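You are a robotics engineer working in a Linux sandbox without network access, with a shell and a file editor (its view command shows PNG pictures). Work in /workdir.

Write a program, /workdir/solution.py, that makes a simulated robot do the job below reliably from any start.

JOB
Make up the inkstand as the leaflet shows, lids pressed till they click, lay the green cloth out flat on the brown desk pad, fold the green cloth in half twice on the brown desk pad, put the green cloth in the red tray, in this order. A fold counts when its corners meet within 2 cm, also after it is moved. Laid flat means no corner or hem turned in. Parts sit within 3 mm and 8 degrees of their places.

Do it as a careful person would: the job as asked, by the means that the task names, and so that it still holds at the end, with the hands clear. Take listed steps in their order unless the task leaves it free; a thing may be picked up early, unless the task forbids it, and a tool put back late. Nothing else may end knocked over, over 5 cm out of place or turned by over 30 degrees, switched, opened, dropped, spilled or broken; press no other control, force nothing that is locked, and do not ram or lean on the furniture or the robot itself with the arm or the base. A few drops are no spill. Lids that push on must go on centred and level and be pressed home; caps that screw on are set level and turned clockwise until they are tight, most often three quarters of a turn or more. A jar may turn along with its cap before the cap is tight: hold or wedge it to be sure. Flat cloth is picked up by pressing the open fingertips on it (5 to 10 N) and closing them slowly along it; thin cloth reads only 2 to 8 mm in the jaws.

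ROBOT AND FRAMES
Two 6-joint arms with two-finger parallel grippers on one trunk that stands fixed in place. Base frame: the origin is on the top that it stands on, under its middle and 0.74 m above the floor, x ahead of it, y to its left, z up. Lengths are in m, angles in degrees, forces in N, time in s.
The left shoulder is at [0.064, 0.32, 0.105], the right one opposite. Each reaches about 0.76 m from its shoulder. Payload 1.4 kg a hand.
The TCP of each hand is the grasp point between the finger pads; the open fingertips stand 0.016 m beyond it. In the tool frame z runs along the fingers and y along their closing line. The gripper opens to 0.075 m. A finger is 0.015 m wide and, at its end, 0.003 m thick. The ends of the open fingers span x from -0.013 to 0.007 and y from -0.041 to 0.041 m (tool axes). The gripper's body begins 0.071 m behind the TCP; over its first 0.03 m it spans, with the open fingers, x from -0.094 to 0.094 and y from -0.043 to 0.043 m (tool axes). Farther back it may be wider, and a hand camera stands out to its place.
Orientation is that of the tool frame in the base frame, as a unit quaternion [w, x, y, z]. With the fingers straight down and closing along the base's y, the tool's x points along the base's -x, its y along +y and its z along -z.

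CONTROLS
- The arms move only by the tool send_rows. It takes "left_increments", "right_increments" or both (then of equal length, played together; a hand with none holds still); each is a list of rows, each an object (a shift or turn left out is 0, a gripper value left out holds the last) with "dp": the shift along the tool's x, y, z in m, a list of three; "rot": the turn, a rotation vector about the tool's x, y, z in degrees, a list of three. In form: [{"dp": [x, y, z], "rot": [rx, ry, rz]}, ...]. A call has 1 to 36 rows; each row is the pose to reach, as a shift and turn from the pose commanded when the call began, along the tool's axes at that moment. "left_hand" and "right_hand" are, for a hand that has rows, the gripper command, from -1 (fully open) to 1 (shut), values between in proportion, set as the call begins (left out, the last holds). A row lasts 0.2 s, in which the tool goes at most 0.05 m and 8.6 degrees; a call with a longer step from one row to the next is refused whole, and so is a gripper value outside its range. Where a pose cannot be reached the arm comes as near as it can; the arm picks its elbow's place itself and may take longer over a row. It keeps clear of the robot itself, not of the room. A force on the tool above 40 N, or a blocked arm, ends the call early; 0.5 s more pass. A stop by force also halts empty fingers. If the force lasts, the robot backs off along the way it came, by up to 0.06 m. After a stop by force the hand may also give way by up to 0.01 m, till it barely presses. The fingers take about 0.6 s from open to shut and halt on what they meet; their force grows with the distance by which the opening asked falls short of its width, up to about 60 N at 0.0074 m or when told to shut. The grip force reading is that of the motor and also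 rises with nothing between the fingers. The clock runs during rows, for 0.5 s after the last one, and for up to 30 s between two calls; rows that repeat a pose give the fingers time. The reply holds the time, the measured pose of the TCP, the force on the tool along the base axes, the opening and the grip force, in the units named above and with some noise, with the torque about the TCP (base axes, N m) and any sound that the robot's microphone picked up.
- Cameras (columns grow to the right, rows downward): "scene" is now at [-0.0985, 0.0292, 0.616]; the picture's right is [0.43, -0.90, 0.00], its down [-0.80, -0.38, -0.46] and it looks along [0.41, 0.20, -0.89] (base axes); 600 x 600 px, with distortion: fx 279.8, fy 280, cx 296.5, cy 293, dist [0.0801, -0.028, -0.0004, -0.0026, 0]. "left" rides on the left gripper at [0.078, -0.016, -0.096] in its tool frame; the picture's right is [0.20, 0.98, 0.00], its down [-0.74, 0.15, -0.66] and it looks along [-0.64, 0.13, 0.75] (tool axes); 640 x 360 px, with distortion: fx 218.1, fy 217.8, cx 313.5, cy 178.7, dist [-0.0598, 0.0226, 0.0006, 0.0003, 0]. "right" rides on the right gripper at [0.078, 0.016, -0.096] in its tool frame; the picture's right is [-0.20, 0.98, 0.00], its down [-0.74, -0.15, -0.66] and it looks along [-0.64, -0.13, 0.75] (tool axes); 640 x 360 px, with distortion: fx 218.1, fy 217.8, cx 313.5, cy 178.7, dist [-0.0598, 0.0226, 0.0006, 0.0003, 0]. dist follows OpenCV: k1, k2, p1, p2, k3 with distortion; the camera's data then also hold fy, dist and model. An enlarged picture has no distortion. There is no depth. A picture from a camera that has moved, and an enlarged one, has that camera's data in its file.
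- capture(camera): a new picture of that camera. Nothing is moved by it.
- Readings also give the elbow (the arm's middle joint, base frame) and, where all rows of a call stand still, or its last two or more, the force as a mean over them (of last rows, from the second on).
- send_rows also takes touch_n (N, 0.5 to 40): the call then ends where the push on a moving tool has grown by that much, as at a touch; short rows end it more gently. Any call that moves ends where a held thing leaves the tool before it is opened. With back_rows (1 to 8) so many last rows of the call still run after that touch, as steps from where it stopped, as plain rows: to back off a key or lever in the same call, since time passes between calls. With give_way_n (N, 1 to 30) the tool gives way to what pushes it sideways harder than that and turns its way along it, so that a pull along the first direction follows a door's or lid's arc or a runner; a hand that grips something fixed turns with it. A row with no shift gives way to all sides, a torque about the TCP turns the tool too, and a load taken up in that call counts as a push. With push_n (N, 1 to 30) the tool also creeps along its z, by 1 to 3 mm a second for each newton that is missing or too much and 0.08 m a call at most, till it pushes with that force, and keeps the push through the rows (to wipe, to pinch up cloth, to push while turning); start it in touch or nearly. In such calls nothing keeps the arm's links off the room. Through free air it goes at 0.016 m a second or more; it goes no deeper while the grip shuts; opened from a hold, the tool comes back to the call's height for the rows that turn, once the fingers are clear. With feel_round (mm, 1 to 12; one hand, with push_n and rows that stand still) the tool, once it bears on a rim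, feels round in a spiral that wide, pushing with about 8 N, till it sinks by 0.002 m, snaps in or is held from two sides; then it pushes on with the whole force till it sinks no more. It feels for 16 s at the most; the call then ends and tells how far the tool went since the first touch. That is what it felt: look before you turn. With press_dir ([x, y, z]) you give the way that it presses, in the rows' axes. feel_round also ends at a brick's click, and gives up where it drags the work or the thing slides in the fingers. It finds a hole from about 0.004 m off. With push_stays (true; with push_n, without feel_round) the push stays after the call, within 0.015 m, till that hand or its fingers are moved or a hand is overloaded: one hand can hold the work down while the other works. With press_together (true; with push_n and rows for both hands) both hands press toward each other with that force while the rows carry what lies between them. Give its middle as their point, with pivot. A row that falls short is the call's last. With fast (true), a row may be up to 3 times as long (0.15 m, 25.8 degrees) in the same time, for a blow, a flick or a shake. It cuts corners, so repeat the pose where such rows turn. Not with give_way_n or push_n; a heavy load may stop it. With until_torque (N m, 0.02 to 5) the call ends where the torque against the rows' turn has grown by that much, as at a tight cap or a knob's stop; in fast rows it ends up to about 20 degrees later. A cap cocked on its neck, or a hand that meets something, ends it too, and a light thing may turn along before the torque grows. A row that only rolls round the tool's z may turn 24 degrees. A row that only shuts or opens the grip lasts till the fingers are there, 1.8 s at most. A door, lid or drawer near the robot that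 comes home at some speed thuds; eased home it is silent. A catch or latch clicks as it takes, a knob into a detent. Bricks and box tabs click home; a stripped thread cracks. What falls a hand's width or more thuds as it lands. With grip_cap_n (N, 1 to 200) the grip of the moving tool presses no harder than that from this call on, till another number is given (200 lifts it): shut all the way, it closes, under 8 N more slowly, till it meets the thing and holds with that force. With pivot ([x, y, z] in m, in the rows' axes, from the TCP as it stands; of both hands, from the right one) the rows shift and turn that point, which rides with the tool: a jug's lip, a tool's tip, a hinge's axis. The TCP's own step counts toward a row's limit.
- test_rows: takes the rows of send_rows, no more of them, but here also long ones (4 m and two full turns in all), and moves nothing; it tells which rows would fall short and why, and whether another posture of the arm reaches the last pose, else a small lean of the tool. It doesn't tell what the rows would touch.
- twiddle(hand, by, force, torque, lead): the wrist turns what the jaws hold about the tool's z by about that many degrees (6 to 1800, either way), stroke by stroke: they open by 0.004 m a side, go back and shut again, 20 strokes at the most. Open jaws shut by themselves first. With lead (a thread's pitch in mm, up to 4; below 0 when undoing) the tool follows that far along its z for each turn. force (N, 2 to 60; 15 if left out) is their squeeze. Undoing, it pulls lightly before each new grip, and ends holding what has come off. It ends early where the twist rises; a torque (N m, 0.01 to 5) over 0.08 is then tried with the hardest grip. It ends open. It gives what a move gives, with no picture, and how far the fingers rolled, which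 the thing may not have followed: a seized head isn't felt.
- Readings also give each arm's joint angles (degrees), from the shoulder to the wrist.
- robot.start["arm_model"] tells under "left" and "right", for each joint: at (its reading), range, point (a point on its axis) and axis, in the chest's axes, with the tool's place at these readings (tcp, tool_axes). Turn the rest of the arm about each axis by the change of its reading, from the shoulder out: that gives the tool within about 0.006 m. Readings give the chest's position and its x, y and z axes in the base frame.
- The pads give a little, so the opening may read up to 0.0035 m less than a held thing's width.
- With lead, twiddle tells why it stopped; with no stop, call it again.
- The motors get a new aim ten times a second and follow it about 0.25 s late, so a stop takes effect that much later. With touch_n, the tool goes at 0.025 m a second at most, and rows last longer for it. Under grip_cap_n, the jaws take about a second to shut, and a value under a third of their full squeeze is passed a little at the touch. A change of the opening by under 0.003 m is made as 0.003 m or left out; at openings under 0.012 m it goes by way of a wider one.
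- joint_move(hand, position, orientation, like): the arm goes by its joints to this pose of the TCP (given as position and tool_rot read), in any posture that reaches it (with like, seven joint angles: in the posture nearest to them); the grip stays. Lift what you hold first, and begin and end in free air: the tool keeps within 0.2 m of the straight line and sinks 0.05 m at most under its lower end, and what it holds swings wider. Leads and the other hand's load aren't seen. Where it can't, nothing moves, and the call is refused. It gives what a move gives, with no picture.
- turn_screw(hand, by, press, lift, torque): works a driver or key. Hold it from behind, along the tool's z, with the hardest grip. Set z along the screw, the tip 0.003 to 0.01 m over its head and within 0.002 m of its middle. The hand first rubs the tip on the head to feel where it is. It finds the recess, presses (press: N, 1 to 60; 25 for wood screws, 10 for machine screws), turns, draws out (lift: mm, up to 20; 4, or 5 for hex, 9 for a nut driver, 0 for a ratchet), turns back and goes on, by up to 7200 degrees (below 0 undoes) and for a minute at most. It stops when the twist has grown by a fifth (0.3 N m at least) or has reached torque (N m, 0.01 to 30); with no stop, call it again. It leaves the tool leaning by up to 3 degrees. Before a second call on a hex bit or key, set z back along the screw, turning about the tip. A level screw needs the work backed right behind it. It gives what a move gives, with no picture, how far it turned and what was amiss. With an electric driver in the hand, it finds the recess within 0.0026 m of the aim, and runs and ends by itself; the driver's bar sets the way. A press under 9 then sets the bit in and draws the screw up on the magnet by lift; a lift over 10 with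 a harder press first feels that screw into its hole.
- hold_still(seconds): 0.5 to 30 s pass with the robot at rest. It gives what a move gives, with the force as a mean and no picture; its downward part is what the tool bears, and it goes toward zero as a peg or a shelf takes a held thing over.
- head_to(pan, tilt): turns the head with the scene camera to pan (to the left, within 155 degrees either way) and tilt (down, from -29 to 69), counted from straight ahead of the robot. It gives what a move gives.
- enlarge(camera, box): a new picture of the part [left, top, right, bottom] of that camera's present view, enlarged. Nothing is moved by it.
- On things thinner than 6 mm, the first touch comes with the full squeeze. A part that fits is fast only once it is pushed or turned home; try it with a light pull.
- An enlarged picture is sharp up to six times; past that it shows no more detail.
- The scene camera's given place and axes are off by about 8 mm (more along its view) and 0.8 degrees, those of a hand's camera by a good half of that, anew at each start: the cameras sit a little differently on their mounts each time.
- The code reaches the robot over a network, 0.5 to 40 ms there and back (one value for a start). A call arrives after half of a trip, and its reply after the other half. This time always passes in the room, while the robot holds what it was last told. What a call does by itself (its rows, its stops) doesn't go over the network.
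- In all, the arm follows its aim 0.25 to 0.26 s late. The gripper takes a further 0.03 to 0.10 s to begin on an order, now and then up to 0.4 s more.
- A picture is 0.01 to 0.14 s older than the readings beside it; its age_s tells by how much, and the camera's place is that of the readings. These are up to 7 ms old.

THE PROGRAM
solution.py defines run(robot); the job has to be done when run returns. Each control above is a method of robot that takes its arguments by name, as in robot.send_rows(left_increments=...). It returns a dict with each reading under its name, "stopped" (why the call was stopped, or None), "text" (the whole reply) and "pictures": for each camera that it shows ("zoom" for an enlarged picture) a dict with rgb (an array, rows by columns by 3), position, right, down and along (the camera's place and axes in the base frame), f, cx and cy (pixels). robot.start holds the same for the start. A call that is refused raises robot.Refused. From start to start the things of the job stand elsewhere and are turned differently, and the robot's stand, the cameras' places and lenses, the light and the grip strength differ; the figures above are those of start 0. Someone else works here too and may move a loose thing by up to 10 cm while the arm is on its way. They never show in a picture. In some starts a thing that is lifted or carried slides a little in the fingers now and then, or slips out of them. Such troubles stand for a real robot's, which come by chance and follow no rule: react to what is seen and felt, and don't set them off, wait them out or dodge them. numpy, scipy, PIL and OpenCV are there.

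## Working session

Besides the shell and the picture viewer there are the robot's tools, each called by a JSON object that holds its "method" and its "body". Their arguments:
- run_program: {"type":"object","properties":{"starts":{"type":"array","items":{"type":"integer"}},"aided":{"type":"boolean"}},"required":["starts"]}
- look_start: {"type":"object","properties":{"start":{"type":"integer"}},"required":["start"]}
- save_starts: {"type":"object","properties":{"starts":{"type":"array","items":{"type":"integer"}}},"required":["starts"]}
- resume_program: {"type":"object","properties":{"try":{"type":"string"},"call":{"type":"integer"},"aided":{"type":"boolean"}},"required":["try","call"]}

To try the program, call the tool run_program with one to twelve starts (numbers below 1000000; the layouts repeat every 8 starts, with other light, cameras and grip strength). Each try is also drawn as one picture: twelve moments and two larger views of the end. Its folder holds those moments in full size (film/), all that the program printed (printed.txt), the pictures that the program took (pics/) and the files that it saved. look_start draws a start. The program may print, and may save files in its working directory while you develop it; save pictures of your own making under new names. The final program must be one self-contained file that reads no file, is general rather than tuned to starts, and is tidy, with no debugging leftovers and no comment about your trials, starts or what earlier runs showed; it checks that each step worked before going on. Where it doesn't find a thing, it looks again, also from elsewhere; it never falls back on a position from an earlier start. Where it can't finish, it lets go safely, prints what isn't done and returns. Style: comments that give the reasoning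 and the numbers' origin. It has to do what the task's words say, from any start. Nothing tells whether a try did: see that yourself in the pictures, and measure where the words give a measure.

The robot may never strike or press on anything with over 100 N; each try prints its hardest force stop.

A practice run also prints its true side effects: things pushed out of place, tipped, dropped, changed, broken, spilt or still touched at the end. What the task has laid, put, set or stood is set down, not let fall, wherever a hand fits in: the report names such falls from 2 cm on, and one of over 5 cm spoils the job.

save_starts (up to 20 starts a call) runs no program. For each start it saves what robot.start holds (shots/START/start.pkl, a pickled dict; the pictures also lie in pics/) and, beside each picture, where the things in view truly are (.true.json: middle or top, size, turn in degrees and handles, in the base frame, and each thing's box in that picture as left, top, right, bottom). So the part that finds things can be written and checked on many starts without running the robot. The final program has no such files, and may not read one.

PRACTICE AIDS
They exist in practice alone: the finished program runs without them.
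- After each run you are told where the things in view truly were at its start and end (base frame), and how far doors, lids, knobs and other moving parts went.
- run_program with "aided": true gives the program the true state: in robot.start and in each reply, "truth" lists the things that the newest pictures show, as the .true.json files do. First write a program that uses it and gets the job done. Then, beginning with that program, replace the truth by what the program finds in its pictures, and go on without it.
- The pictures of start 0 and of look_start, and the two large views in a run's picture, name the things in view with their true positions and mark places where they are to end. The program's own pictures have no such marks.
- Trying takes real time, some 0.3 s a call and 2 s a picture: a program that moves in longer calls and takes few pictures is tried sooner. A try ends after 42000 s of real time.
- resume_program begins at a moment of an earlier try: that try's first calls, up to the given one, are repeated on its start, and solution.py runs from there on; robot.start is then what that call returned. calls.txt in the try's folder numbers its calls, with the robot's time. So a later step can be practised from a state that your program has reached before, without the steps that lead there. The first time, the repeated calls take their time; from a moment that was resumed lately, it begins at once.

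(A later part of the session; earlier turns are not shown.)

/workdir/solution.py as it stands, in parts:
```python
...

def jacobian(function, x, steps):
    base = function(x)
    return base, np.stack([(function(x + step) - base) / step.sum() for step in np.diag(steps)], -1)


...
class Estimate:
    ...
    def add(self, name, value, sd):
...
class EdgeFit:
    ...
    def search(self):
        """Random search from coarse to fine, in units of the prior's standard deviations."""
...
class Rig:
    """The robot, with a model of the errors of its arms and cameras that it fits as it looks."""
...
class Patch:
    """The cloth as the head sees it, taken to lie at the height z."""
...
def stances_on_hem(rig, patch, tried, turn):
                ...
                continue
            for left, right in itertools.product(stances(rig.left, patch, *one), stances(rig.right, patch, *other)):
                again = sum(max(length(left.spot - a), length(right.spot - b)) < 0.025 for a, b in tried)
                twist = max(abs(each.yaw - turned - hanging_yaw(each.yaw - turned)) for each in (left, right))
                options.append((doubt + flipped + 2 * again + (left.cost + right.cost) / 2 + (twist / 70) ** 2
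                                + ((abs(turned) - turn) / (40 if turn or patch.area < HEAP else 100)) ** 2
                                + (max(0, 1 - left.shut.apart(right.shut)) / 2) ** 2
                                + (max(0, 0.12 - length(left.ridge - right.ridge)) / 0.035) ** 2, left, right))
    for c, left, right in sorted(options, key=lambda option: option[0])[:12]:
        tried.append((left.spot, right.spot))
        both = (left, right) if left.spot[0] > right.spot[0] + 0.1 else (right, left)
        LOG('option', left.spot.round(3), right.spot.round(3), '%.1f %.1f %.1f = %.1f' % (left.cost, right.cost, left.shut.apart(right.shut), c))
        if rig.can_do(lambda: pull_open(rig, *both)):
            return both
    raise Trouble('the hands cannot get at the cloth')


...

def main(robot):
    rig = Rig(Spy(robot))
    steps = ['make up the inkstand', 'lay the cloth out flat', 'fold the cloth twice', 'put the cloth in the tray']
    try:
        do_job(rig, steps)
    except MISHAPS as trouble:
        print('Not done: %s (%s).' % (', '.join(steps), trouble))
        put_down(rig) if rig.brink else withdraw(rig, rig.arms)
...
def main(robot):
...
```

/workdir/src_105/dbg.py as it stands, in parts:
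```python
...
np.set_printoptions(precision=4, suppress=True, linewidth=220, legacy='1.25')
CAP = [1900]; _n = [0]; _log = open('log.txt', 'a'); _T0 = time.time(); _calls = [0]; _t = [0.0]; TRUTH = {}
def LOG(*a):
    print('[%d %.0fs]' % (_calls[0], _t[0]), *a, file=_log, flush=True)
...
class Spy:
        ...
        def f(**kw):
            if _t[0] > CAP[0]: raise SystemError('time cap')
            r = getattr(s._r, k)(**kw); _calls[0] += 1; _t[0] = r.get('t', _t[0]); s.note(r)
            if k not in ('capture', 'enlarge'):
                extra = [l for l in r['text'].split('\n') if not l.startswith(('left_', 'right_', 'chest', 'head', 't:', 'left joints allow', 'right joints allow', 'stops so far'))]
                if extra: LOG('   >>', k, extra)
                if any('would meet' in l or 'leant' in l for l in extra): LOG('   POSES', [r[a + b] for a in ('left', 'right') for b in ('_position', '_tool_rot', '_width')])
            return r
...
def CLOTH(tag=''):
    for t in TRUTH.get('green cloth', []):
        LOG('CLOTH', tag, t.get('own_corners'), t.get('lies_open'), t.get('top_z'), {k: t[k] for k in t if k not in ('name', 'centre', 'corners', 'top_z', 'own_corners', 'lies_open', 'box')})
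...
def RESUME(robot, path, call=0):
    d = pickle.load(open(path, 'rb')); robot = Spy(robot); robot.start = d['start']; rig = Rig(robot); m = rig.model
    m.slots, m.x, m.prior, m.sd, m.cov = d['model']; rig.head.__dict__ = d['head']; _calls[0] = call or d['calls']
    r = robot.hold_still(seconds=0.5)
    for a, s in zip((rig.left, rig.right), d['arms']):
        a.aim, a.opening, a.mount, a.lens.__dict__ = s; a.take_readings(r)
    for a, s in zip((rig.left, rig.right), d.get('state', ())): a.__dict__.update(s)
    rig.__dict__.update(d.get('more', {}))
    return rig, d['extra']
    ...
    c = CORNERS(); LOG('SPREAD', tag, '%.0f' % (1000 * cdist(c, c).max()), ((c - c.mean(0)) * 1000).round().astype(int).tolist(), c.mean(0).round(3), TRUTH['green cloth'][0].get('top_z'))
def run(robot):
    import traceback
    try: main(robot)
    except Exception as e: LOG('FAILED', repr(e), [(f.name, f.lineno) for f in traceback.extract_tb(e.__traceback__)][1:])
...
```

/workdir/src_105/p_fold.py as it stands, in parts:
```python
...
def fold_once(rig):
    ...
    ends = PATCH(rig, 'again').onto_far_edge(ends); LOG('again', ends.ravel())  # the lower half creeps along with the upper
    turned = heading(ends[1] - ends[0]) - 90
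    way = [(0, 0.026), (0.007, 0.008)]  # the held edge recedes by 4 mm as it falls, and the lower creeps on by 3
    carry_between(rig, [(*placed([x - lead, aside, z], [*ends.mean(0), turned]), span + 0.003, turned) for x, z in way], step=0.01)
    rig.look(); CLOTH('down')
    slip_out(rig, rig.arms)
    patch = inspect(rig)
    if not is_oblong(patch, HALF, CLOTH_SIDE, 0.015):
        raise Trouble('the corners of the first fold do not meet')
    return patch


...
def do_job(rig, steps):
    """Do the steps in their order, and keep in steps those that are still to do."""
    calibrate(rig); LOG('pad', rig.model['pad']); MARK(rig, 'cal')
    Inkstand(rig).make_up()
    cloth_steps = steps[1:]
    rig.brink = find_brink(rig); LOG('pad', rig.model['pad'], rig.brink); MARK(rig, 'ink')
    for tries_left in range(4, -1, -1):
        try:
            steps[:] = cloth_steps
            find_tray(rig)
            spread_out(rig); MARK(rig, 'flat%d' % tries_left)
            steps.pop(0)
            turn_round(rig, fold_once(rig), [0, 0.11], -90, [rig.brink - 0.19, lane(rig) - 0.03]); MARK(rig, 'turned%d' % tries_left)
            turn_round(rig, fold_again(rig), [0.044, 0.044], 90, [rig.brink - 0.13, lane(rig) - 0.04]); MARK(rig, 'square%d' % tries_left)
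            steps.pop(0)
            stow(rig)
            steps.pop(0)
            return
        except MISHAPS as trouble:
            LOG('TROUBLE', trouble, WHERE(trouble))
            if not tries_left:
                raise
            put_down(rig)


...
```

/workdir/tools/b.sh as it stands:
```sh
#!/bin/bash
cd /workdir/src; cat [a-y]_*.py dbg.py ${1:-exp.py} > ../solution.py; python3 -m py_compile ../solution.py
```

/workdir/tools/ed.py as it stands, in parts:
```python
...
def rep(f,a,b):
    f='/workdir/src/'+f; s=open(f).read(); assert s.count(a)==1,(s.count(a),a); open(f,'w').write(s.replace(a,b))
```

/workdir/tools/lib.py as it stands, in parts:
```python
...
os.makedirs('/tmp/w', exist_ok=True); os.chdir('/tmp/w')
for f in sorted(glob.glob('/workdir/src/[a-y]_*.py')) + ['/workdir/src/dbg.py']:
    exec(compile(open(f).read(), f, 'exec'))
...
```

```bash
cd /workdir && cat > tools/final.py <<'E'
"""Build the tidy solution from src/: drop every statement that only serves debugging."""
import ast, glob, re, sys, builtins
src = ''.join(open(f).read() for f in sorted(glob.glob('/workdir/src/[a-y]_*.py')))
src = re.sub(r"PATCH\(rig, '\w+'(?:, z=([^)]*))?\)", lambda m: 'Patch(rig%s)' % (', ' + m.group(1) if m.group(1) else ''), src)
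src = src.replace('Rig(Spy(robot))', 'Rig(robot)').replace('def main(robot)', 'def run(robot)')
src = re.sub(r"^ *(rig|arm)\.look\(\); (CLOTH|LOG).*\n", '', src, flags=re.M)
src = re.sub(r"^.*# DEBUG\n", '', src, flags=re.M)
dbg = ast.parse(open('/workdir/src/dbg.py').read())
NAMES = {n.name for n in dbg.body if isinstance(n, (ast.FunctionDef, ast.ClassDef))} - {'run'}
NAMES |= {t.id for n in dbg.body if isinstance(n, ast.Assign) for t in n.targets if isinstance(t, ast.Name)} | {'f0', 'f1', 'ims', 'SQ'}
def mentions(n):
    return any((isinstance(m, ast.Name) and m.id in NAMES) or (isinstance(m, ast.Attribute) and m.attr in NAMES) for m in ast.walk(n))
def is_debug(n):
    if isinstance(n, (ast.If, ast.For)):
        return all(map(is_debug, n.body + n.orelse))
    return isinstance(n, (ast.Expr, ast.Assign, ast.AugAssign)) and mentions(n)
while True:
    lines = src.split('\n'); tree = ast.parse(src)
    hit = next((n for n in ast.walk(tree) if isinstance(n, ast.stmt) and is_debug(n)), None)
    if hit is None: break
    a, b = hit.lineno - 1, hit.end_lineno - 1
    head, tail = lines[a].encode()[:hit.col_offset].decode(), lines[b].encode()[hit.end_col_offset:].decode()
    if head.rstrip().endswith(';'): new = [head.rstrip()[:-1] + tail]
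    elif tail.lstrip().startswith(';'): new = [head + tail.lstrip()[1:].lstrip()]
    elif head.strip() in ('', 'else:'): new = []
    else: raise SystemExit('cannot strip line %d: %s' % (a, lines[a]))
    src = '\n'.join(lines[:a] + new + lines[b + 1:])
src = src.replace('for c, left, right in sorted', 'for _, left, right in sorted')
tree = ast.parse(src); lines = src.split('\n')
for h in ast.walk(tree):
    if isinstance(h, ast.ExceptHandler) and h.name and not any(isinstance(m, ast.Name) and m.id == h.name for m in ast.walk(h)):
        lines[h.lineno - 1] = lines[h.lineno - 1].replace(' as %s:' % h.name, ':')
src = re.sub(r'\n{4,}', '\n\n\n', '\n'.join(l.rstrip() for l in lines)).strip('\n') + '\n'
out = sys.argv[1] if len(sys.argv) > 1 else '/workdir/solution.py'
open(out, 'w').write(src)
# checks: undefined and unused names, long lines, semicolons
import symtable
top = symtable.symtable(src, 'solution', 'exec'); defined = {s.get_name() for s in top.get_symbols() if s.is_assigned() or s.is_imported() or s.is_namespace()}
used = set()
def walk(t):
    free = set()
    for c in t.get_children(): free |= walk(c)
    for s in t.get_symbols():
        if s.is_referenced() and (s.is_global() or t is top):
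            used.add(s.get_name())
            if s.get_name() not in defined and not hasattr(builtins, s.get_name()): print('UNDEFINED', s.get_name(), t.get_name())
        if t.get_type() == 'function' and s.is_local() and not s.is_referenced() and s.get_name() not in free and s.get_name() not in ('_', '.0', 'self'): print('unused local', s.get_name(), t.get_name())
    return free | {s.get_name() for s in t.get_symbols() if s.is_free()}
walk(top)
print('unused globals', sorted(defined - used - {'run'}))
tree = ast.parse(src); attrs = {m.attr for m in ast.walk(tree) if isinstance(m, ast.Attribute) and isinstance(m.ctx, ast.Load)}
print('unused methods', [f.name for c in tree.body if isinstance(c, ast.ClassDef) for f in c.body if isinstance(f, ast.FunctionDef) and f.name not in attrs and not f.name.startswith('__')])
print('unused attributes', sorted({m.attr for m in ast.walk(tree) if isinstance(m, ast.Attribute) and isinstance(m.ctx, ast.Store)} - attrs))
L = src.split('\n'); print(len(L), 'lines;', sum(len(l) > 130 for l in L), 'over 130; longest', max(map(len, L)))
for i, l in enumerate(L):
    if re.search(r';', l.split('#')[0]) and '"""' not in l and re.search(r'\); |\]; ', l): print('semicolon', i + 1, l.strip()[:100])
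E
python3 tools/final.py /workdir/final_try.py
```

```text
unused local n polygon
unused local stops contour
unused local lines find_edges
unused local along find_edges
unused local laden __init__
unused local a sweep
unused local b sweep
unused local finger fingers_in
unused local path travel
unused local pose travel
unused local pad calibrate_arm
unused local spots balls
unused local hidden find_fallen
unused local score sight_base
unused local name sight_parts
unused local twist plan
unused local dip pick_fallen
unused local rail stand_up
unused local way trace
unused local beside compromise
unused local counts carry
unused local way carry_between
unused local now carry_between
unused local k carry_between
unused local meet work_fingers
unused local share work_fingers
unused local closed work_fingers
unused local opening let_go
unused local middle slide
unused local y scoop
unused local toe scoop
unused local slant scoop
unused local move put_down
unused local span lead_of_edge
unused local rim lead_of_edge
unused local turned tauten
unused local span pull_open
unused local x fold_again
unused local goal fold_again
unused globals []
unused methods ['on_level', 'swing']
unused attributes ['force', 'tool']
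2541 lines; 11 over 130; longest 154
semicolon 1911 wishes gives each arm's (point, R); the turns are kept small and near to those before.
```

```bash
cd /workdir && python3 - <<'E'
exec(open('tools/ed.py').read())
rep('p_fold.py',"for tries_left in range(4, -1, -1):","for tries_left in range(7, -1, -1):")
rep('dbg.py',"CAP = [1900]","CAP = [2300]")
s=open('tools/final.py').read()
s=s.replace("""        if t.get_type() == 'function' and s.is_local() and not s.is_referenced() and s.get_name() not in free and s.get_name() not in ('_', '.0', 'self'): print('unused local', s.get_name(), t.get_name())
""","")
s=s.replace("walk(top)\n","""walk(top)
for f in ast.walk(ast.parse(src)):
    if isinstance(f, ast.FunctionDef):
        names = [m for m in ast.walk(f) if isinstance(m, ast.Name)]
        un = ({m.id for m in names if isinstance(m.ctx, ast.Store)} | {a.arg for a in f.args.args}) - {m.id for m in names if isinstance(m.ctx, ast.Load)} - {'_', 'self'}
        if un: print('unused local', f.name, un)
""")
open('tools/final.py','w').write(s)
E
python3 tools/final.py /workdir/final_try.py; tools/b.sh exp_loop.txt; rm -rf src_107; cp -r src src_107
```

```text
unused local sight_base {'score'}
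unused globals []
unused methods ['on_level', 'swing']
unused attributes ['force', 'tool']
2541 lines; 11 over 130; longest 154
semicolon 1911 wishes gives each arm's (point, R); the turns are kept small and near to those before.
```

{"method": "run_program", "body": {"starts": [72,73,74,75,76,77,78,79,80,81,82,83], "aided": true}}

```text
start 72: the program ran to its end; ended at 2301 s after 1196 calls; force stops 0; side effects: signing cloth is still touched; picture: runs/107_start72/film.png
truly, at the start (base frame, m): inkstand base middle [0.11, 0.538, 0.015], turned 94.0 degrees; inkwell middle [0.278, 0.631, 0.027], turned 97.0 degrees; pen socket middle [0.375, 0.525, 0.022], turned 92.0 degrees; desk pen middle [0.355, 0.474, 0.066], turned 92.0 degrees; inkwell middle [0.35, 0.634, 0.027], turned 88.0 degrees; pen socket middle [0.259, 0.522, 0.022], turned 92.0 degrees; desk pen middle [0.282, 0.474, 0.066], turned 91.0 degrees; sand shaker middle [0.317, 0.524, 0.028], turned 92.0 degrees; inkwell lid middle [0.351, 0.574, 0.015], turned 92.0 degrees; inkwell lid middle [0.279, 0.571, 0.015], turned 92.0 degrees; green cloth middle [0.185, 0.217, 0.025], its own corners [[0.276, 0.157, 0.006], [0.256, 0.236, 0.001], [0.128, 0.3, 0.001], [0.152, 0.144, 0.001]], 18% lying open; brown desk pad top [0.2, 0.215, 0.0], turned 90.0 degrees; red tray inside top [0.235, -0.137, 0.005], turned 90.0 degrees; inkstand leaflet middle [-0.139, 0.569, 0.133], turned 78.0 degrees; red tray middle [0.235, -0.137, 0.011], turned 90.0 degrees; inkstand parts tray middle [0.316, 0.558, 0.019], turned 92.0 degrees
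truly, at the end (base frame, m): inkstand base middle [0.11, 0.538, 0.015], turned 94.0 degrees; inkwell middle [0.114, 0.49, 0.034], turned 93.0 degrees; pen socket middle [0.105, 0.637, 0.029], turned 88.0 degrees; desk pen middle [0.115, 0.443, 0.079], turned 152.0 degrees; inkwell middle [0.107, 0.587, 0.034], turned 93.0 degrees; pen socket middle [0.117, 0.441, 0.029], turned 113.0 degrees; desk pen middle [0.106, 0.637, 0.079], turned 135.0 degrees; sand shaker middle [0.11, 0.538, 0.035], turned 99.0 degrees; inkwell lid middle [0.107, 0.587, 0.056], turned 169.0 degrees; inkwell lid middle [0.114, 0.49, 0.056], turned 155.0 degrees; green cloth middle [0.328, 0.202, 0.122], its own corners [[0.348, 0.05, 0.268], [0.335, 0.349, 0.269], [0.389, 0.35, 0.005], [0.381, 0.054, 0.001]], 24% lying open; brown desk pad top [0.2, 0.215, 0.0], turned 90.0 degrees; red tray inside top [0.235, -0.137, 0.005], turned 90.0 degrees; inkstand parts tray middle [0.316, 0.558, 0.019], turned 92.0 degrees; red tray middle [0.235, -0.137, 0.011], turned 90.0 degrees

start 73: the program ran to its end; ended at 2093 s after 1149 calls; force stops 0; side effects: none; picture: runs/107_start73/film.png
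truly, at the start (base frame, m): inkstand base middle [0.113, 0.559, 0.015], turned 86.0 degrees; inkwell middle [0.294, 0.633, 0.027], turned 88.0 degrees; pen socket middle [0.374, 0.513, 0.022], turned 83.0 degrees; desk pen middle [0.346, 0.465, 0.066], turned 83.0 degrees; inkwell middle [0.366, 0.624, 0.027], turned 79.0 degrees; pen socket middle [0.26, 0.527, 0.022], turned 83.0 degrees; desk pen middle [0.275, 0.474, 0.066], turned 83.0 degrees; sand shaker middle [0.317, 0.52, 0.028], turned 83.0 degrees; inkwell lid middle [0.358, 0.564, 0.015], turned 83.0 degrees; inkwell lid middle [0.287, 0.573, 0.015], turned 83.0 degrees; green cloth middle [0.185, 0.217, 0.025], its own corners [[0.276, 0.157, 0.006], [0.256, 0.236, 0.001], [0.128, 0.3, 0.001], [0.152, 0.144, 0.001]], 18% lying open; brown desk pad top [0.2, 0.215, 0.0], turned 90.0 degrees; red tray inside top [0.264, -0.156, 0.005], turned 95.0 degrees; red tray middle [0.264, -0.156, 0.011], turned 95.0 degrees; inkstand parts tray middle [0.321, 0.554, 0.019], turned 83.0 degrees; inkstand leaflet middle [-0.153, 0.447, 0.133], turned 82.0 degrees
truly, at the end (base frame, m): inkstand base middle [0.113, 0.559, 0.015], turned 86.0 degrees; inkwell middle [0.11, 0.511, 0.034], turned 87.0 degrees; pen socket middle [0.12, 0.658, 0.029], turned 93.0 degrees; desk pen middle [0.106, 0.461, 0.079], turned 137.0 degrees; inkwell middle [0.117, 0.607, 0.034], turned 86.0 degrees; pen socket middle [0.107, 0.461, 0.029], turned 124.0 degrees; desk pen middle [0.119, 0.658, 0.079], turned 123.0 degrees; sand shaker middle [0.113, 0.559, 0.035], turned 89.0 degrees; inkwell lid middle [0.11, 0.511, 0.056], turned 168.0 degrees; inkwell lid middle [0.117, 0.607, 0.056], turned 152.0 degrees; green cloth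 middle [0.28, -0.156, 0.009], its own corners [[0.363, -0.218, 0.012], [0.363, -0.222, 0.008], [0.363, -0.223, 0.006], [0.364, -0.218, 0.006]], 26% lying open; brown desk pad top [0.2, 0.215, 0.0], turned 90.0 degrees; red tray inside top [0.264, -0.156, 0.005], turned 95.0 degrees; red tray middle [0.264, -0.156, 0.011], turned 95.0 degrees; inkstand parts tray middle [0.321, 0.554, 0.019], turned 83.0 degrees

start 74: the program ran to its end; ended at 2300 s after 1252 calls; force stops 0; side effects: none; picture: runs/107_start74/film.png
truly, at the start (base frame, m): inkstand base middle [0.108, 0.549, 0.015], turned 91.0 degrees; inkwell middle [0.267, 0.623, 0.027], turned 97.0 degrees; pen socket middle [0.364, 0.516, 0.022], turned 92.0 degrees; desk pen middle [0.344, 0.465, 0.066], turned 92.0 degrees; inkwell middle [0.339, 0.625, 0.027], turned 88.0 degrees; pen socket middle [0.249, 0.513, 0.022], turned 92.0 degrees; desk pen middle [0.272, 0.463, 0.066], turned 92.0 degrees; sand shaker middle [0.307, 0.515, 0.028], turned 92.0 degrees; inkwell lid middle [0.341, 0.565, 0.015], turned 92.0 degrees; inkwell lid middle [0.269, 0.563, 0.015], turned 92.0 degrees; green cloth middle [0.185, 0.217, 0.025], its own corners [[0.276, 0.157, 0.006], [0.256, 0.236, 0.001], [0.128, 0.3, 0.001], [0.152, 0.144, 0.001]], 18% lying open; brown desk pad top [0.2, 0.215, 0.0], turned 90.0 degrees; red tray inside top [0.275, -0.128, 0.005], turned 69.0 degrees; red tray middle [0.275, -0.128, 0.011], turned 69.0 degrees; inkstand leaflet middle [-0.145, 0.495, 0.133], turned 89.0 degrees; inkstand parts tray middle [0.306, 0.549, 0.019], turned 92.0 degrees
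truly, at the end (base frame, m): inkstand base middle [0.108, 0.549, 0.015], turned 91.0 degrees; inkwell middle [0.109, 0.5, 0.034], turned 91.0 degrees; pen socket middle [0.106, 0.648, 0.029], turned 89.0 degrees; desk pen middle [0.11, 0.454, 0.079], turned 154.0 degrees; inkwell middle [0.107, 0.598, 0.034], turned 92.0 degrees; pen socket middle [0.111, 0.451, 0.029], turned 136.0 degrees; desk pen middle [0.108, 0.649, 0.079], turned 137.0 degrees; sand shaker middle [0.109, 0.549, 0.035], turned 89.0 degrees; inkwell lid middle [0.107, 0.598, 0.056], turned 119.0 degrees; inkwell lid middle [0.109, 0.5, 0.056], turned 116.0 degrees; green cloth middle [0.26, 0.201, 0.001], its own corners [[0.422, 0.047, 0.001], [0.409, 0.363, 0.001], [0.102, 0.352, 0.001], [0.107, 0.044, 0.002]], 99% lying open; brown desk pad top [0.2, 0.215, 0.0], turned 90.0 degrees; red tray inside top [0.275, -0.128, 0.005], turned 69.0 degrees; red tray middle [0.275, -0.128, 0.011], turned 69.0 degrees; inkstand parts tray middle [0.306, 0.549, 0.019], turned 92.0 degrees; inkstand leaflet middle [-0.145, 0.495, 0.133], turned 89.0 degrees

start 75: the program ran to its end; ended at 1949 s after 1076 calls; force stops 0; side effects: none; picture: runs/107_start75/film.png
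truly, at the start (base frame, m): inkstand base middle [0.092, 0.551, 0.015], turned 105.0 degrees; inkwell middle [0.281, 0.644, 0.027], turned 92.0 degrees; pen socket middle [0.368, 0.53, 0.022], turned 87.0 degrees; desk pen middle [0.344, 0.481, 0.066], turned 87.0 degrees; inkwell middle [0.353, 0.64, 0.027], turned 83.0 degrees; pen socket middle [0.253, 0.537, 0.022], turned 87.0 degrees; desk pen middle [0.272, 0.485, 0.066], turned 87.0 degrees; sand shaker middle [0.311, 0.534, 0.028], turned 87.0 degrees; inkwell lid middle [0.349, 0.581, 0.015], turned 87.0 degrees; inkwell lid middle [0.278, 0.584, 0.015], turned 87.0 degrees; green cloth middle [0.185, 0.217, 0.025], its own corners [[0.276, 0.157, 0.006], [0.256, 0.236, 0.001], [0.128, 0.3, 0.001], [0.152, 0.144, 0.001]], 18% lying open; brown desk pad top [0.2, 0.215, 0.0], turned 90.0 degrees; red tray inside top [0.245, -0.132, 0.005], turned 84.0 degrees; inkstand parts tray middle [0.313, 0.568, 0.019], turned 87.0 degrees; red tray middle [0.245, -0.132, 0.011], turned 84.0 degrees; inkstand leaflet middle [-0.14, 0.514, 0.133], turned 88.0 degrees
truly, at the end (base frame, m): inkstand base middle [0.092, 0.551, 0.015], turned 105.0 degrees; inkwell middle [0.105, 0.504, 0.034], turned 105.0 degrees; pen socket middle [0.067, 0.646, 0.029], turned 96.0 degrees; desk pen middle [0.119, 0.455, 0.079], turned 144.0 degrees; inkwell middle [0.08, 0.597, 0.034], turned 105.0 degrees; pen socket middle [0.119, 0.456, 0.029], turned 124.0 degrees; desk pen middle [0.065, 0.644, 0.079], turned 136.0 degrees; sand shaker middle [0.093, 0.55, 0.035], turned 105.0 degrees; inkwell lid middle [0.105, 0.504, 0.056], turned 171.0 degrees; inkwell lid middle [0.08, 0.597, 0.056], turned 160.0 degrees; green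 cloth middle [0.262, -0.134, 0.012], its own corners [[0.324, -0.216, 0.008], [0.326, -0.211, 0.009], [0.324, -0.217, 0.006], [0.329, -0.218, 0.006]], 25% lying open; brown desk pad top [0.2, 0.215, 0.0], turned 90.0 degrees; red tray inside top [0.245, -0.132, 0.005], turned 84.0 degrees; red tray middle [0.245, -0.132, 0.011], turned 84.0 degrees; inkstand parts tray middle [0.313, 0.567, 0.019], turned 87.0 degrees

start 76: the program ran to its end; ended at 2302 s after 1287 calls; force stops 0; side effects: none; picture: runs/107_start76/film.png
truly, at the start (base frame, m): inkstand base middle [0.097, 0.565, 0.015], turned 79.0 degrees; inkwell middle [0.264, 0.61, 0.027], turned 95.0 degrees; pen socket middle [0.358, 0.501, 0.022], turned 90.0 degrees; desk pen middle [0.336, 0.45, 0.066], turned 90.0 degrees; inkwell middle [0.336, 0.61, 0.027], turned 86.0 degrees; pen socket middle [0.242, 0.501, 0.022], turned 90.0 degrees; desk pen middle [0.264, 0.45, 0.066], turned 90.0 degrees; sand shaker middle [0.3, 0.501, 0.028], turned 90.0 degrees; inkwell lid middle [0.336, 0.55, 0.015], turned 90.0 degrees; inkwell lid middle [0.264, 0.55, 0.015], turned 90.0 degrees; green cloth middle [0.185, 0.217, 0.025], its own corners [[0.276, 0.157, 0.006], [0.256, 0.236, 0.001], [0.128, 0.3, 0.001], [0.152, 0.144, 0.001]], 18% lying open; brown desk pad top [0.2, 0.215, 0.0], turned 90.0 degrees; red tray inside top [0.287, -0.12, 0.005], turned 97.0 degrees; red tray middle [0.287, -0.12, 0.011], turned 97.0 degrees; inkstand leaflet middle [-0.144, 0.504, 0.133], turned 88.0 degrees; inkstand parts tray middle [0.3, 0.535, 0.019], turned 90.0 degrees
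truly, at the end (base frame, m): inkstand base middle [0.097, 0.565, 0.015], turned 79.0 degrees; inkwell middle [0.088, 0.517, 0.034], turned 79.0 degrees; pen socket middle [0.115, 0.662, 0.029], turned 89.0 degrees; desk pen middle [0.076, 0.468, 0.079], turned 159.0 degrees; inkwell middle [0.106, 0.612, 0.034], turned 79.0 degrees; pen socket middle [0.079, 0.469, 0.029], turned 118.0 degrees; desk pen middle [0.115, 0.662, 0.079], turned 135.0 degrees; sand shaker middle [0.097, 0.565, 0.035], turned 92.0 degrees; inkwell lid middle [0.106, 0.612, 0.056], turned 161.0 degrees; inkwell lid middle [0.088, 0.517, 0.056], turned 164.0 degrees; green cloth middle [0.308, 0.207, 0.003], its own corners [[0.457, 0.307, -0.003], [0.458, 0.06, -0.007], [0.21, 0.065, 0.004], [0.224, 0.344, 0.001]], 79% lying open; brown desk pad top [0.2, 0.215, 0.0], turned 90.0 degrees; red tray inside top [0.287, -0.12, 0.005], turned 97.0 degrees; inkstand parts tray middle [0.3, 0.535, 0.019], turned 90.0 degrees; red tray middle [0.287, -0.12, 0.011], turned 97.0 degrees

start 77: the program ran to its end; ended at 2305 s after 1283 calls; force stops 0; side effects: signing cloth is still touched; picture: runs/107_start77/film.png
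truly, at the start (base frame, m): inkstand base middle [0.112, 0.537, 0.015], turned 93.0 degrees; inkwell middle [0.264, 0.61, 0.027], turned 95.0 degrees; pen socket middle [0.358, 0.501, 0.022], turned 90.0 degrees; desk pen middle [0.336, 0.45, 0.066], turned 90.0 degrees; inkwell middle [0.336, 0.61, 0.027], turned 86.0 degrees; pen socket middle [0.242, 0.501, 0.022], turned 90.0 degrees; desk pen middle [0.264, 0.45, 0.066], turned 90.0 degrees; sand shaker middle [0.3, 0.501, 0.028], turned 90.0 degrees; inkwell lid middle [0.336, 0.55, 0.015], turned 90.0 degrees; inkwell lid middle [0.264, 0.55, 0.015], turned 90.0 degrees; green cloth middle [0.185, 0.217, 0.025], its own corners [[0.276, 0.157, 0.006], [0.256, 0.236, 0.001], [0.128, 0.3, 0.001], [0.152, 0.144, 0.001]], 18% lying open; brown desk pad top [0.2, 0.215, 0.0], turned 90.0 degrees; red tray inside top [0.273, -0.152, 0.005], turned 83.0 degrees; inkstand parts tray middle [0.3, 0.535, 0.019], turned 90.0 degrees; red tray middle [0.273, -0.152, 0.011], turned 83.0 degrees; inkstand leaflet middle [-0.114, 0.584, 0.133], turned 88.0 degrees
truly, at the end (base frame, m): inkstand base middle [0.112, 0.537, 0.015], turned 93.0 degrees; inkwell middle [0.115, 0.489, 0.034], turned 93.0 degrees; desk pen middle [0.119, 0.438, 0.079], turned 159.0 degrees; inkwell middle [0.109, 0.584, 0.034], turned 93.0 degrees; pen socket middle [0.118, 0.439, 0.029], turned 138.0 degrees; sand shaker middle [0.112, 0.537, 0.035], turned 86.0 degrees; inkwell lid middle [0.109, 0.584, 0.056], turned 117.0 degrees; inkwell lid middle [0.115, 0.489, 0.056], turned 113.0 degrees; green cloth middle [0.182, 0.211, 0.215], its own corners [[0.206, 0.044, 0.344], [0.196, 0.32, 0.281], [0.154, 0.373, 0.117], [0.189,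 0.086, 0.044]], 19% lying open; brown desk pad top [0.2, 0.215, 0.0], turned 90.0 degrees; red tray inside top [0.273, -0.152, 0.005], turned 83.0 degrees; red tray middle [0.273, -0.152, 0.011], turned 83.0 degrees; inkstand parts tray middle [0.3, 0.535, 0.019], turned 90.0 degrees

start 78: the program ran to its end; ended at 1855 s after 1061 calls; force stops 0; side effects: none; picture: runs/107_start78/film.png
truly, at the start (base frame, m): inkstand base middle [0.123, 0.567, 0.015], turned 90.0 degrees; inkwell middle [0.281, 0.623, 0.027], turned 93.0 degrees; pen socket middle [0.371, 0.512, 0.022], turned 88.0 degrees; desk pen middle [0.348, 0.461, 0.066], turned 88.0 degrees; inkwell middle [0.353, 0.621, 0.027], turned 84.0 degrees; pen socket middle [0.256, 0.515, 0.022], turned 88.0 degrees; desk pen middle [0.276, 0.463, 0.066], turned 88.0 degrees; sand shaker middle [0.314, 0.513, 0.028], turned 88.0 degrees; inkwell lid middle [0.351, 0.561, 0.015], turned 88.0 degrees; inkwell lid middle [0.279, 0.563, 0.015], turned 88.0 degrees; green cloth middle [0.185, 0.217, 0.025], its own corners [[0.276, 0.157, 0.006], [0.256, 0.236, 0.001], [0.128, 0.3, 0.001], [0.152, 0.144, 0.001]], 18% lying open; brown desk pad top [0.2, 0.215, 0.0], turned 90.0 degrees; red tray inside top [0.269, -0.143, 0.005], turned 74.0 degrees; inkstand parts tray middle [0.315, 0.547, 0.019], turned 88.0 degrees; red tray middle [0.269, -0.143, 0.011], turned 74.0 degrees; inkstand leaflet middle [-0.158, 0.525, 0.133], turned 80.0 degrees
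truly, at the end (base frame, m): inkstand base middle [0.123, 0.567, 0.015], turned 90.0 degrees; inkwell middle [0.124, 0.518, 0.034], turned 90.0 degrees; pen socket middle [0.122, 0.665, 0.029], turned 84.0 degrees; desk pen middle [0.125, 0.469, 0.079], turned 129.0 degrees; inkwell middle [0.122, 0.614, 0.034], turned 90.0 degrees; pen socket middle [0.124, 0.468, 0.029], turned 122.0 degrees; desk pen middle [0.122, 0.666, 0.079], turned 131.0 degrees; sand shaker middle [0.123, 0.567, 0.035], turned 95.0 degrees; inkwell lid middle [0.124, 0.518, 0.056], turned 110.0 degrees; inkwell lid middle [0.122, 0.614, 0.056], turned 157.0 degrees; green cloth middle [0.288, -0.153, 0.012], its own corners [[0.339, -0.241, 0.008], [0.337, -0.238, 0.006], [0.338, -0.24, 0.007], [0.342, -0.244, 0.007]], 25% lying open; brown desk pad top [0.2, 0.215, 0.0], turned 90.0 degrees; red tray inside top [0.269, -0.143, 0.005], turned 74.0 degrees; red tray middle [0.269, -0.143, 0.011], turned 74.0 degrees; inkstand parts tray middle [0.315, 0.547, 0.019], turned 88.0 degrees

start 79: the program ran to its end; ended at 1930 s after 1043 calls; force stops 0; side effects: none; picture: runs/107_start79/film.png
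truly, at the start (base frame, m): inkstand base middle [0.102, 0.561, 0.015], turned 79.0 degrees; inkwell middle [0.264, 0.61, 0.027], turned 95.0 degrees; pen socket middle [0.358, 0.501, 0.022], turned 90.0 degrees; desk pen middle [0.336, 0.45, 0.066], turned 90.0 degrees; inkwell middle [0.336, 0.61, 0.027], turned 86.0 degrees; pen socket middle [0.242, 0.501, 0.022], turned 90.0 degrees; desk pen middle [0.264, 0.45, 0.066], turned 90.0 degrees; sand shaker middle [0.3, 0.501, 0.028], turned 90.0 degrees; inkwell lid middle [0.336, 0.55, 0.015], turned 90.0 degrees; inkwell lid middle [0.264, 0.55, 0.015], turned 90.0 degrees; green cloth middle [0.185, 0.217, 0.025], its own corners [[0.276, 0.157, 0.006], [0.256, 0.236, 0.001], [0.128, 0.3, 0.001], [0.152, 0.144, 0.001]], 18% lying open; brown desk pad top [0.2, 0.215, 0.0], turned 90.0 degrees; red tray inside top [0.303, -0.144, 0.005], turned 93.0 degrees; red tray middle [0.303, -0.144, 0.011], turned 93.0 degrees; inkstand parts tray middle [0.3, 0.535, 0.019], turned 90.0 degrees; inkstand leaflet middle [-0.151, 0.446, 0.133], turned 94.0 degrees
truly, at the end (base frame, m): inkstand base middle [0.102, 0.561, 0.015], turned 79.0 degrees; inkwell middle [0.092, 0.514, 0.034], turned 79.0 degrees; pen socket middle [0.122, 0.657, 0.029], turned 130.0 degrees; desk pen middle [0.081, 0.466, 0.079], turned 152.0 degrees; inkwell middle [0.111, 0.608, 0.034], turned 78.0 degrees; pen socket middle [0.084, 0.465, 0.029], turned 125.0 degrees; desk pen middle [0.122, 0.657, 0.079], turned 134.0 degrees; sand shaker middle [0.102, 0.561, 0.035], turned 90.0 degrees; inkwell lid middle [0.111, 0.608, 0.056], turned 168.0 degrees; inkwell lid middle [0.092, 0.514, 0.056], turned 161.0 degrees; green cloth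 middle [0.324, -0.146, 0.01], its own corners [[0.401, -0.207, 0.006], [0.406, -0.213, 0.006], [0.403, -0.213, 0.007], [0.401, -0.21, 0.008]], 25% lying open; brown desk pad top [0.2, 0.215, 0.0], turned 90.0 degrees; red tray inside top [0.303, -0.144, 0.005], turned 93.0 degrees; red tray middle [0.303, -0.144, 0.011], turned 93.0 degrees; inkstand parts tray middle [0.3, 0.535, 0.019], turned 90.0 degrees

start 80: the program ran to its end; ended at 2302 s after 1266 calls; force stops 0; side effects: signing cloth is still touched; picture: runs/107_start80/film.png
truly, at the start (base frame, m): inkstand base middle [0.11, 0.538, 0.015], turned 94.0 degrees; inkwell middle [0.278, 0.631, 0.027], turned 97.0 degrees; pen socket middle [0.375, 0.525, 0.022], turned 92.0 degrees; desk pen middle [0.355, 0.474, 0.066], turned 92.0 degrees; inkwell middle [0.35, 0.634, 0.027], turned 88.0 degrees; pen socket middle [0.259, 0.522, 0.022], turned 92.0 degrees; desk pen middle [0.283, 0.471, 0.066], turned 92.0 degrees; sand shaker middle [0.317, 0.524, 0.028], turned 92.0 degrees; inkwell lid middle [0.351, 0.574, 0.015], turned 92.0 degrees; inkwell lid middle [0.279, 0.571, 0.015], turned 92.0 degrees; green cloth middle [0.185, 0.217, 0.025], its own corners [[0.276, 0.157, 0.006], [0.256, 0.236, 0.001], [0.128, 0.3, 0.001], [0.152, 0.144, 0.001]], 18% lying open; brown desk pad top [0.2, 0.215, 0.0], turned 90.0 degrees; red tray inside top [0.235, -0.137, 0.005], turned 90.0 degrees; inkstand leaflet middle [-0.139, 0.569, 0.133], turned 78.0 degrees; red tray middle [0.235, -0.137, 0.011], turned 90.0 degrees; inkstand parts tray middle [0.316, 0.558, 0.019], turned 92.0 degrees
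truly, at the end (base frame, m): inkstand base middle [0.09, 0.624, 0.015], turned 94.0 degrees; inkwell middle [0.087, 0.672, 0.034], turned 94.0 degrees; pen socket middle [0.097, 0.526, 0.029], turned 85.0 degrees; desk pen middle [0.081, 0.721, 0.079], turned 143.0 degrees; inkwell middle [0.094, 0.575, 0.034], turned 94.0 degrees; pen socket middle [0.084, 0.722, 0.029], turned 110.0 degrees; desk pen middle [0.097, 0.525, 0.079], turned 132.0 degrees; sand shaker middle [0.09, 0.624, 0.035], turned 105.0 degrees; inkwell lid middle [0.094, 0.575, 0.056], turned 121.0 degrees; inkwell lid middle [0.087, 0.672, 0.056], turned 166.0 degrees; green cloth middle [0.312, 0.212, 0.018], its own corners [[0.416, 0.25, 0.001], [0.419, 0.241, 0.011], [0.408, 0.143, 0.002], [0.343, 0.126, 0.001]], 25% lying open; brown desk pad top [0.2, 0.215, 0.0], turned 90.0 degrees; red tray inside top [0.235, -0.137, 0.005], turned 90.0 degrees; red tray middle [0.235, -0.137, 0.011], turned 90.0 degrees; inkstand parts tray middle [0.316, 0.557, 0.019], turned 92.0 degrees

start 81: the program ran to its end; ended at 2300 s after 1284 calls; force stops 0; side effects: signing cloth is still touched; picture: runs/107_start81/film.png
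truly, at the start (base frame, m): inkstand base middle [0.113, 0.559, 0.015], turned 86.0 degrees; inkwell middle [0.294, 0.633, 0.027], turned 88.0 degrees; pen socket middle [0.374, 0.513, 0.022], turned 83.0 degrees; desk pen middle [0.346, 0.465, 0.066], turned 83.0 degrees; inkwell middle [0.366, 0.624, 0.027], turned 79.0 degrees; pen socket middle [0.26, 0.527, 0.022], turned 83.0 degrees; desk pen middle [0.275, 0.474, 0.066], turned 83.0 degrees; sand shaker middle [0.317, 0.52, 0.028], turned 83.0 degrees; inkwell lid middle [0.358, 0.564, 0.015], turned 83.0 degrees; inkwell lid middle [0.287, 0.573, 0.015], turned 83.0 degrees; green cloth middle [0.185, 0.217, 0.025], its own corners [[0.276, 0.157, 0.006], [0.256, 0.236, 0.001], [0.128, 0.3, 0.001], [0.152, 0.144, 0.001]], 18% lying open; brown desk pad top [0.2, 0.215, 0.0], turned 90.0 degrees; red tray inside top [0.264, -0.156, 0.005], turned 95.0 degrees; red tray middle [0.264, -0.156, 0.011], turned 95.0 degrees; inkstand parts tray middle [0.321, 0.554, 0.019], turned 83.0 degrees; inkstand leaflet middle [-0.153, 0.447, 0.133], turned 82.0 degrees
truly, at the end (base frame, m): inkstand base middle [0.113, 0.559, 0.015], turned 86.0 degrees; inkwell middle [0.11, 0.511, 0.034], turned 86.0 degrees; pen socket middle [0.12, 0.658, 0.029], turned 94.0 degrees; desk pen middle [0.106, 0.464, 0.079], turned 138.0 degrees; inkwell middle [0.116, 0.608, 0.034], turned 86.0 degrees; pen socket middle [0.107, 0.461, 0.029], turned 127.0 degrees; desk pen middle [0.121, 0.655, 0.079], turned 125.0 degrees; sand shaker middle [0.113, 0.56, 0.035], turned 90.0 degrees; inkwell lid middle [0.11, 0.511, 0.056], turned 169.0 degrees; inkwell lid middle [0.116, 0.608, 0.056], turned 152.0 degrees; green cloth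 middle [0.26, 0.174, 0.002], its own corners [[0.419, 0.024, 0.005], [0.388, 0.314, 0.012], [0.157, 0.317, 0.008], [0.166, 0.021, 0.006]], 88% lying open; brown desk pad top [0.2, 0.215, 0.0], turned 90.0 degrees; red tray inside top [0.264, -0.156, 0.005], turned 95.0 degrees; red tray middle [0.264, -0.156, 0.011], turned 95.0 degrees; inkstand parts tray middle [0.321, 0.554, 0.019], turned 83.0 degrees

start 82: the program ran to its end; ended at 2300 s after 1246 calls; force stops 0; side effects: none; picture: runs/107_start82/film.png
truly, at the start (base frame, m): inkstand base middle [0.108, 0.549, 0.015], turned 91.0 degrees; inkwell middle [0.267, 0.623, 0.027], turned 97.0 degrees; pen socket middle [0.364, 0.516, 0.022], turned 92.0 degrees; desk pen middle [0.344, 0.465, 0.066], turned 92.0 degrees; inkwell middle [0.339, 0.625, 0.027], turned 88.0 degrees; pen socket middle [0.249, 0.513, 0.022], turned 92.0 degrees; desk pen middle [0.272, 0.463, 0.066], turned 92.0 degrees; sand shaker middle [0.307, 0.515, 0.028], turned 92.0 degrees; inkwell lid middle [0.341, 0.565, 0.015], turned 92.0 degrees; inkwell lid middle [0.269, 0.563, 0.015], turned 92.0 degrees; green cloth middle [0.185, 0.217, 0.025], its own corners [[0.276, 0.157, 0.006], [0.256, 0.236, 0.001], [0.128, 0.3, 0.001], [0.152, 0.144, 0.001]], 18% lying open; brown desk pad top [0.2, 0.215, 0.0], turned 90.0 degrees; red tray inside top [0.275, -0.128, 0.005], turned 69.0 degrees; inkstand parts tray middle [0.306, 0.549, 0.019], turned 92.0 degrees; red tray middle [0.275, -0.128, 0.011], turned 69.0 degrees; inkstand leaflet middle [-0.145, 0.495, 0.133], turned 89.0 degrees
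truly, at the end (base frame, m): inkstand base middle [0.108, 0.549, 0.015], turned 91.0 degrees; inkwell middle [0.109, 0.5, 0.034], turned 91.0 degrees; pen socket middle [0.106, 0.648, 0.029], turned 88.0 degrees; desk pen middle [0.11, 0.453, 0.079], turned 150.0 degrees; inkwell middle [0.106, 0.596, 0.034], turned 91.0 degrees; pen socket middle [0.111, 0.451, 0.029], turned 123.0 degrees; desk pen middle [0.107, 0.648, 0.079], turned 137.0 degrees; sand shaker middle [0.108, 0.55, 0.035], turned 88.0 degrees; inkwell lid middle [0.106, 0.596, 0.056], turned 119.0 degrees; inkwell lid middle [0.109, 0.5, 0.056], turned 106.0 degrees; green cloth middle [0.308, 0.205, 0.001], its own corners [[0.46, 0.046, 0.008], [0.15, 0.054, 0.006], [0.155, 0.364, 0.002], [0.444, 0.355, -0.001]], 97% lying open; brown desk pad top [0.2, 0.215, 0.0], turned 90.0 degrees; red tray inside top [0.275, -0.128, 0.005], turned 69.0 degrees; red tray middle [0.275, -0.128, 0.011], turned 69.0 degrees; inkstand parts tray middle [0.305, 0.549, 0.019], turned 92.0 degrees

start 83: the program ran to its end; ended at 1987 s after 1106 calls; force stops 0; side effects: none; picture: runs/107_start83/film.png
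truly, at the start (base frame, m): inkstand base middle [0.092, 0.551, 0.015], turned 105.0 degrees; inkwell middle [0.281, 0.644, 0.027], turned 92.0 degrees; pen socket middle [0.368, 0.53, 0.022], turned 87.0 degrees; desk pen middle [0.344, 0.481, 0.066], turned 87.0 degrees; inkwell middle [0.353, 0.64, 0.027], turned 83.0 degrees; pen socket middle [0.253, 0.537, 0.022], turned 87.0 degrees; desk pen middle [0.272, 0.485, 0.066], turned 87.0 degrees; sand shaker middle [0.311, 0.534, 0.028], turned 87.0 degrees; inkwell lid middle [0.349, 0.581, 0.015], turned 87.0 degrees; inkwell lid middle [0.278, 0.584, 0.015], turned 87.0 degrees; green cloth middle [0.185, 0.217, 0.025], its own corners [[0.276, 0.157, 0.006], [0.256, 0.236, 0.001], [0.128, 0.3, 0.001], [0.152, 0.144, 0.001]], 18% lying open; brown desk pad top [0.2, 0.215, 0.0], turned 90.0 degrees; red tray inside top [0.245, -0.132, 0.005], turned 84.0 degrees; inkstand parts tray middle [0.313, 0.568, 0.019], turned 87.0 degrees; red tray middle [0.245, -0.132, 0.011], turned 84.0 degrees; inkstand leaflet middle [-0.14, 0.514, 0.133], turned 88.0 degrees
truly, at the end (base frame, m): inkstand base middle [0.092, 0.551, 0.015], turned 105.0 degrees; inkwell middle [0.106, 0.504, 0.034], turned 105.0 degrees; pen socket middle [0.067, 0.646, 0.029], turned 100.0 degrees; desk pen middle [0.119, 0.456, 0.079], turned 144.0 degrees; inkwell middle [0.079, 0.596, 0.034], turned 105.0 degrees; pen socket middle [0.119, 0.456, 0.029], turned 134.0 degrees; desk pen middle [0.069, 0.646, 0.079], turned 139.0 degrees; sand shaker middle [0.092, 0.55, 0.035], turned 106.0 degrees; inkwell lid middle [0.106, 0.504, 0.056], turned 171.0 degrees; inkwell lid middle [0.079, 0.596, 0.056], turned 160.0 degrees;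 green cloth middle [0.262, -0.131, 0.011], its own corners [[0.33, -0.21, 0.009], [0.332, -0.208, 0.01], [0.33, -0.21, 0.006], [0.318, -0.213, 0.006]], 25% lying open; brown desk pad top [0.2, 0.215, 0.0], turned 90.0 degrees; red tray inside top [0.245, -0.132, 0.005], turned 84.0 degrees; inkstand parts tray middle [0.313, 0.567, 0.019], turned 87.0 degrees; red tray middle [0.245, -0.132, 0.011], turned 84.0 degrees
```

```bash
cd /workdir; for d in runs/107_*; do echo "== $d"; grep -E "MARK (ink|flat)|SPREAD|DONE|TROUBLE|FAILED" $d/log.txt | grep -v "does not hold the cloth \['pull_open" | sed -E 's/\[\[.*//; s/the corners of the //; s/ do not meet.*//' | cut -c1-130 | awk '{printf "%s | ", $0} END {print ""}' | sed -E 's/\[[0-9]+ ([0-9]+)s\]/\1/g; s/MARK //g; s/TROUBLE /T:/g; s/SPREAD //g'; done
```

```text
== runs/107_start72
358 ink | 665 flat7 | 880 fold2 15  | 990 end 12  | 990 DONE | 990 T:once more ['stow'] | 1776 T:stopped in row 13 (left hand): the held thing left the tool; the commanded pose is now the measured one ['hang | 1822 T:the arms would meet ['pull_open', 'pinch', 'set_down', 'travel'] | 1871 T:stopped in row 16 (left hand): the held thing left the tool; the commanded pose is now the measured one ['pull | 2300 FAILED SystemError('time cap') [('main', 2581), ('do_job', 2562), ('spread_out', 2435), ('hang_out', 2374), ('carry_b | 
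== runs/107_start73
348 ink | 866 flat7 | 1049 fold2 10  | 1158 end 11  | 1158 DONE | 1158 T:once more ['stow'] | 1803 flat6 | 1989 fold2 6  | 2093 end 8  | 2093 DONE | 
== runs/107_start74
350 ink | 648 T:a hand does not hold the cloth ['hang_out', 'check_hold'] | 871 flat7 | 986 T:first fold | 1476 flat6 | 1692 fold2 10  | 1800 end 16  | 1800 DONE | 1800 T:once more ['stow'] | 2300 FAILED SystemError('time cap') [('main', 2581), ('do_job', 2562), ('spread_out', 2414), ('inspect', 2205), ('step_asi | 
== runs/107_start75
356 ink | 1099 flat7 | 1287 fold2 6  | 1393 end 4  | 1393 DONE | 1393 T:once more ['stow'] | 1651 flat6 | 1842 fold2 8  | 1948 end 8  | 1948 DONE | 
== runs/107_start76
353 ink | 637 T:a hand does not hold the cloth ['hang_out', 'take_far_edge', 'scoop', 'check_hold'] | 798 T:stopped in row 21 (left hand): the held thing left the tool; the commanded pose is now the measured one ['hang_ | 1543 T:stopped in row 13 (left hand): the held thing left the tool; the commanded pose is now the measured one ['hang | 1614 T:the arms would meet ['pull_open', 'pinch', 'set_down', 'travel'] | 1852 T:a hand does not hold the cloth ['hang_out', 'check_hold'] | 2064 flat7 | 2172 T:first fold | 2290 T:a hand does not hold the cloth ['hang_out', 'take_far_edge', 'scoop', 'check_hold'] | 2302 FAILED SystemError('time cap') [('main', 2581), ('do_job', 2562), ('spread_out', 2414), ('inspect', 2206), ('PATCH',  | 
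== runs/107_start77
362 ink | 741 flat7 | 930 fold2 16  | 1035 end 9  | 1035 DONE | 1035 T:once more ['stow'] | 1517 flat6 | 1705 fold2 28  | 1705 T:second fold | 2140 flat5 | 2199 T:the lower half does not lie smooth ['fold_once'] | 2304 FAILED SystemError('time cap') [('main', 2581), ('do_job', 2562), ('spread_out', 2435), ('hang_out', 2375), ('f', 261 | 
== runs/107_start78
347 ink | 636 flat7 | 848 fold2 5  | 959 end 6  | 959 DONE | 959 T:once more ['stow'] | 1233 T:a hand does not hold the cloth ['hang_out', 'check_hold'] | 1562 flat6 | 1749 fold2 8  | 1855 end 8  | 1855 DONE | 
== runs/107_start79
362 ink | 715 flat7 | 902 fold2 14  | 902 T:second fold | 1040 T:the arms have no room ['pull_open', 'make_room', 'shift', 'carry', 'compromise'] | 1086 T:the arms would meet ['pull_open', 'tauten', 'carry', 'travel'] | 1636 flat6 | 1823 fold2 11  | 1929 end 8  | 1929 DONE | 
== runs/107_start80
406 ink | 807 flat7 | 1053 fold2 39  | 1053 T:second fold | 1324 flat6 | 1518 fold2 25  | 1518 T:second fold | 2025 flat5 | 2243 fold2 31  | 2243 T:second fold | 2302 FAILED SystemError('time cap') [('main', 2581), ('do_job', 2562), ('spread_out', 2442), ('pull_open', 2352), ('carry_ | 
== runs/107_start81
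352 ink | 804 flat7 | 1019 fold2 19  | 1128 end 16  | 1128 DONE | 1128 T:once more ['stow'] | 1751 T:a hand does not hold the cloth ['hang_out', 'take_far_edge', 'scoop', 'check_hold'] | 1860 T:a hand does not hold the cloth ['hang_out', 'take_far_edge', 'scoop', 'check_hold'] | 2300 FAILED SystemError('time cap') [('main', 2581), ('do_job', 2562), ('spread_out', 2435), ('hang_out', 2372), ('take_fa | 
== runs/107_start82
379 ink | 972 flat7 | 1163 fold2 14  | 1269 end 10  | 1269 DONE | 1269 T:once more ['stow'] | 2107 flat6 | 2151 T:a hand does not hold the cloth ['fold_once', 'take_far_edge', 'scoop', 'check_hold'] | 2235 T:a hand does not hold the cloth ['hang_out', 'take_far_edge', 'scoop', 'check_hold'] | 2300 FAILED SystemError('time cap') [('main', 2581), ('do_job', 2562), ('spread_out', 2435), ('hang_out', 2372), ('take_fa | 
== runs/107_start83
353 ink | 1001 flat7 | 1190 fold2 16  | 1190 T:second fold | 1696 flat6 | 1881 fold2 16  | 1987 end 15  | 1987 DONE | 
```

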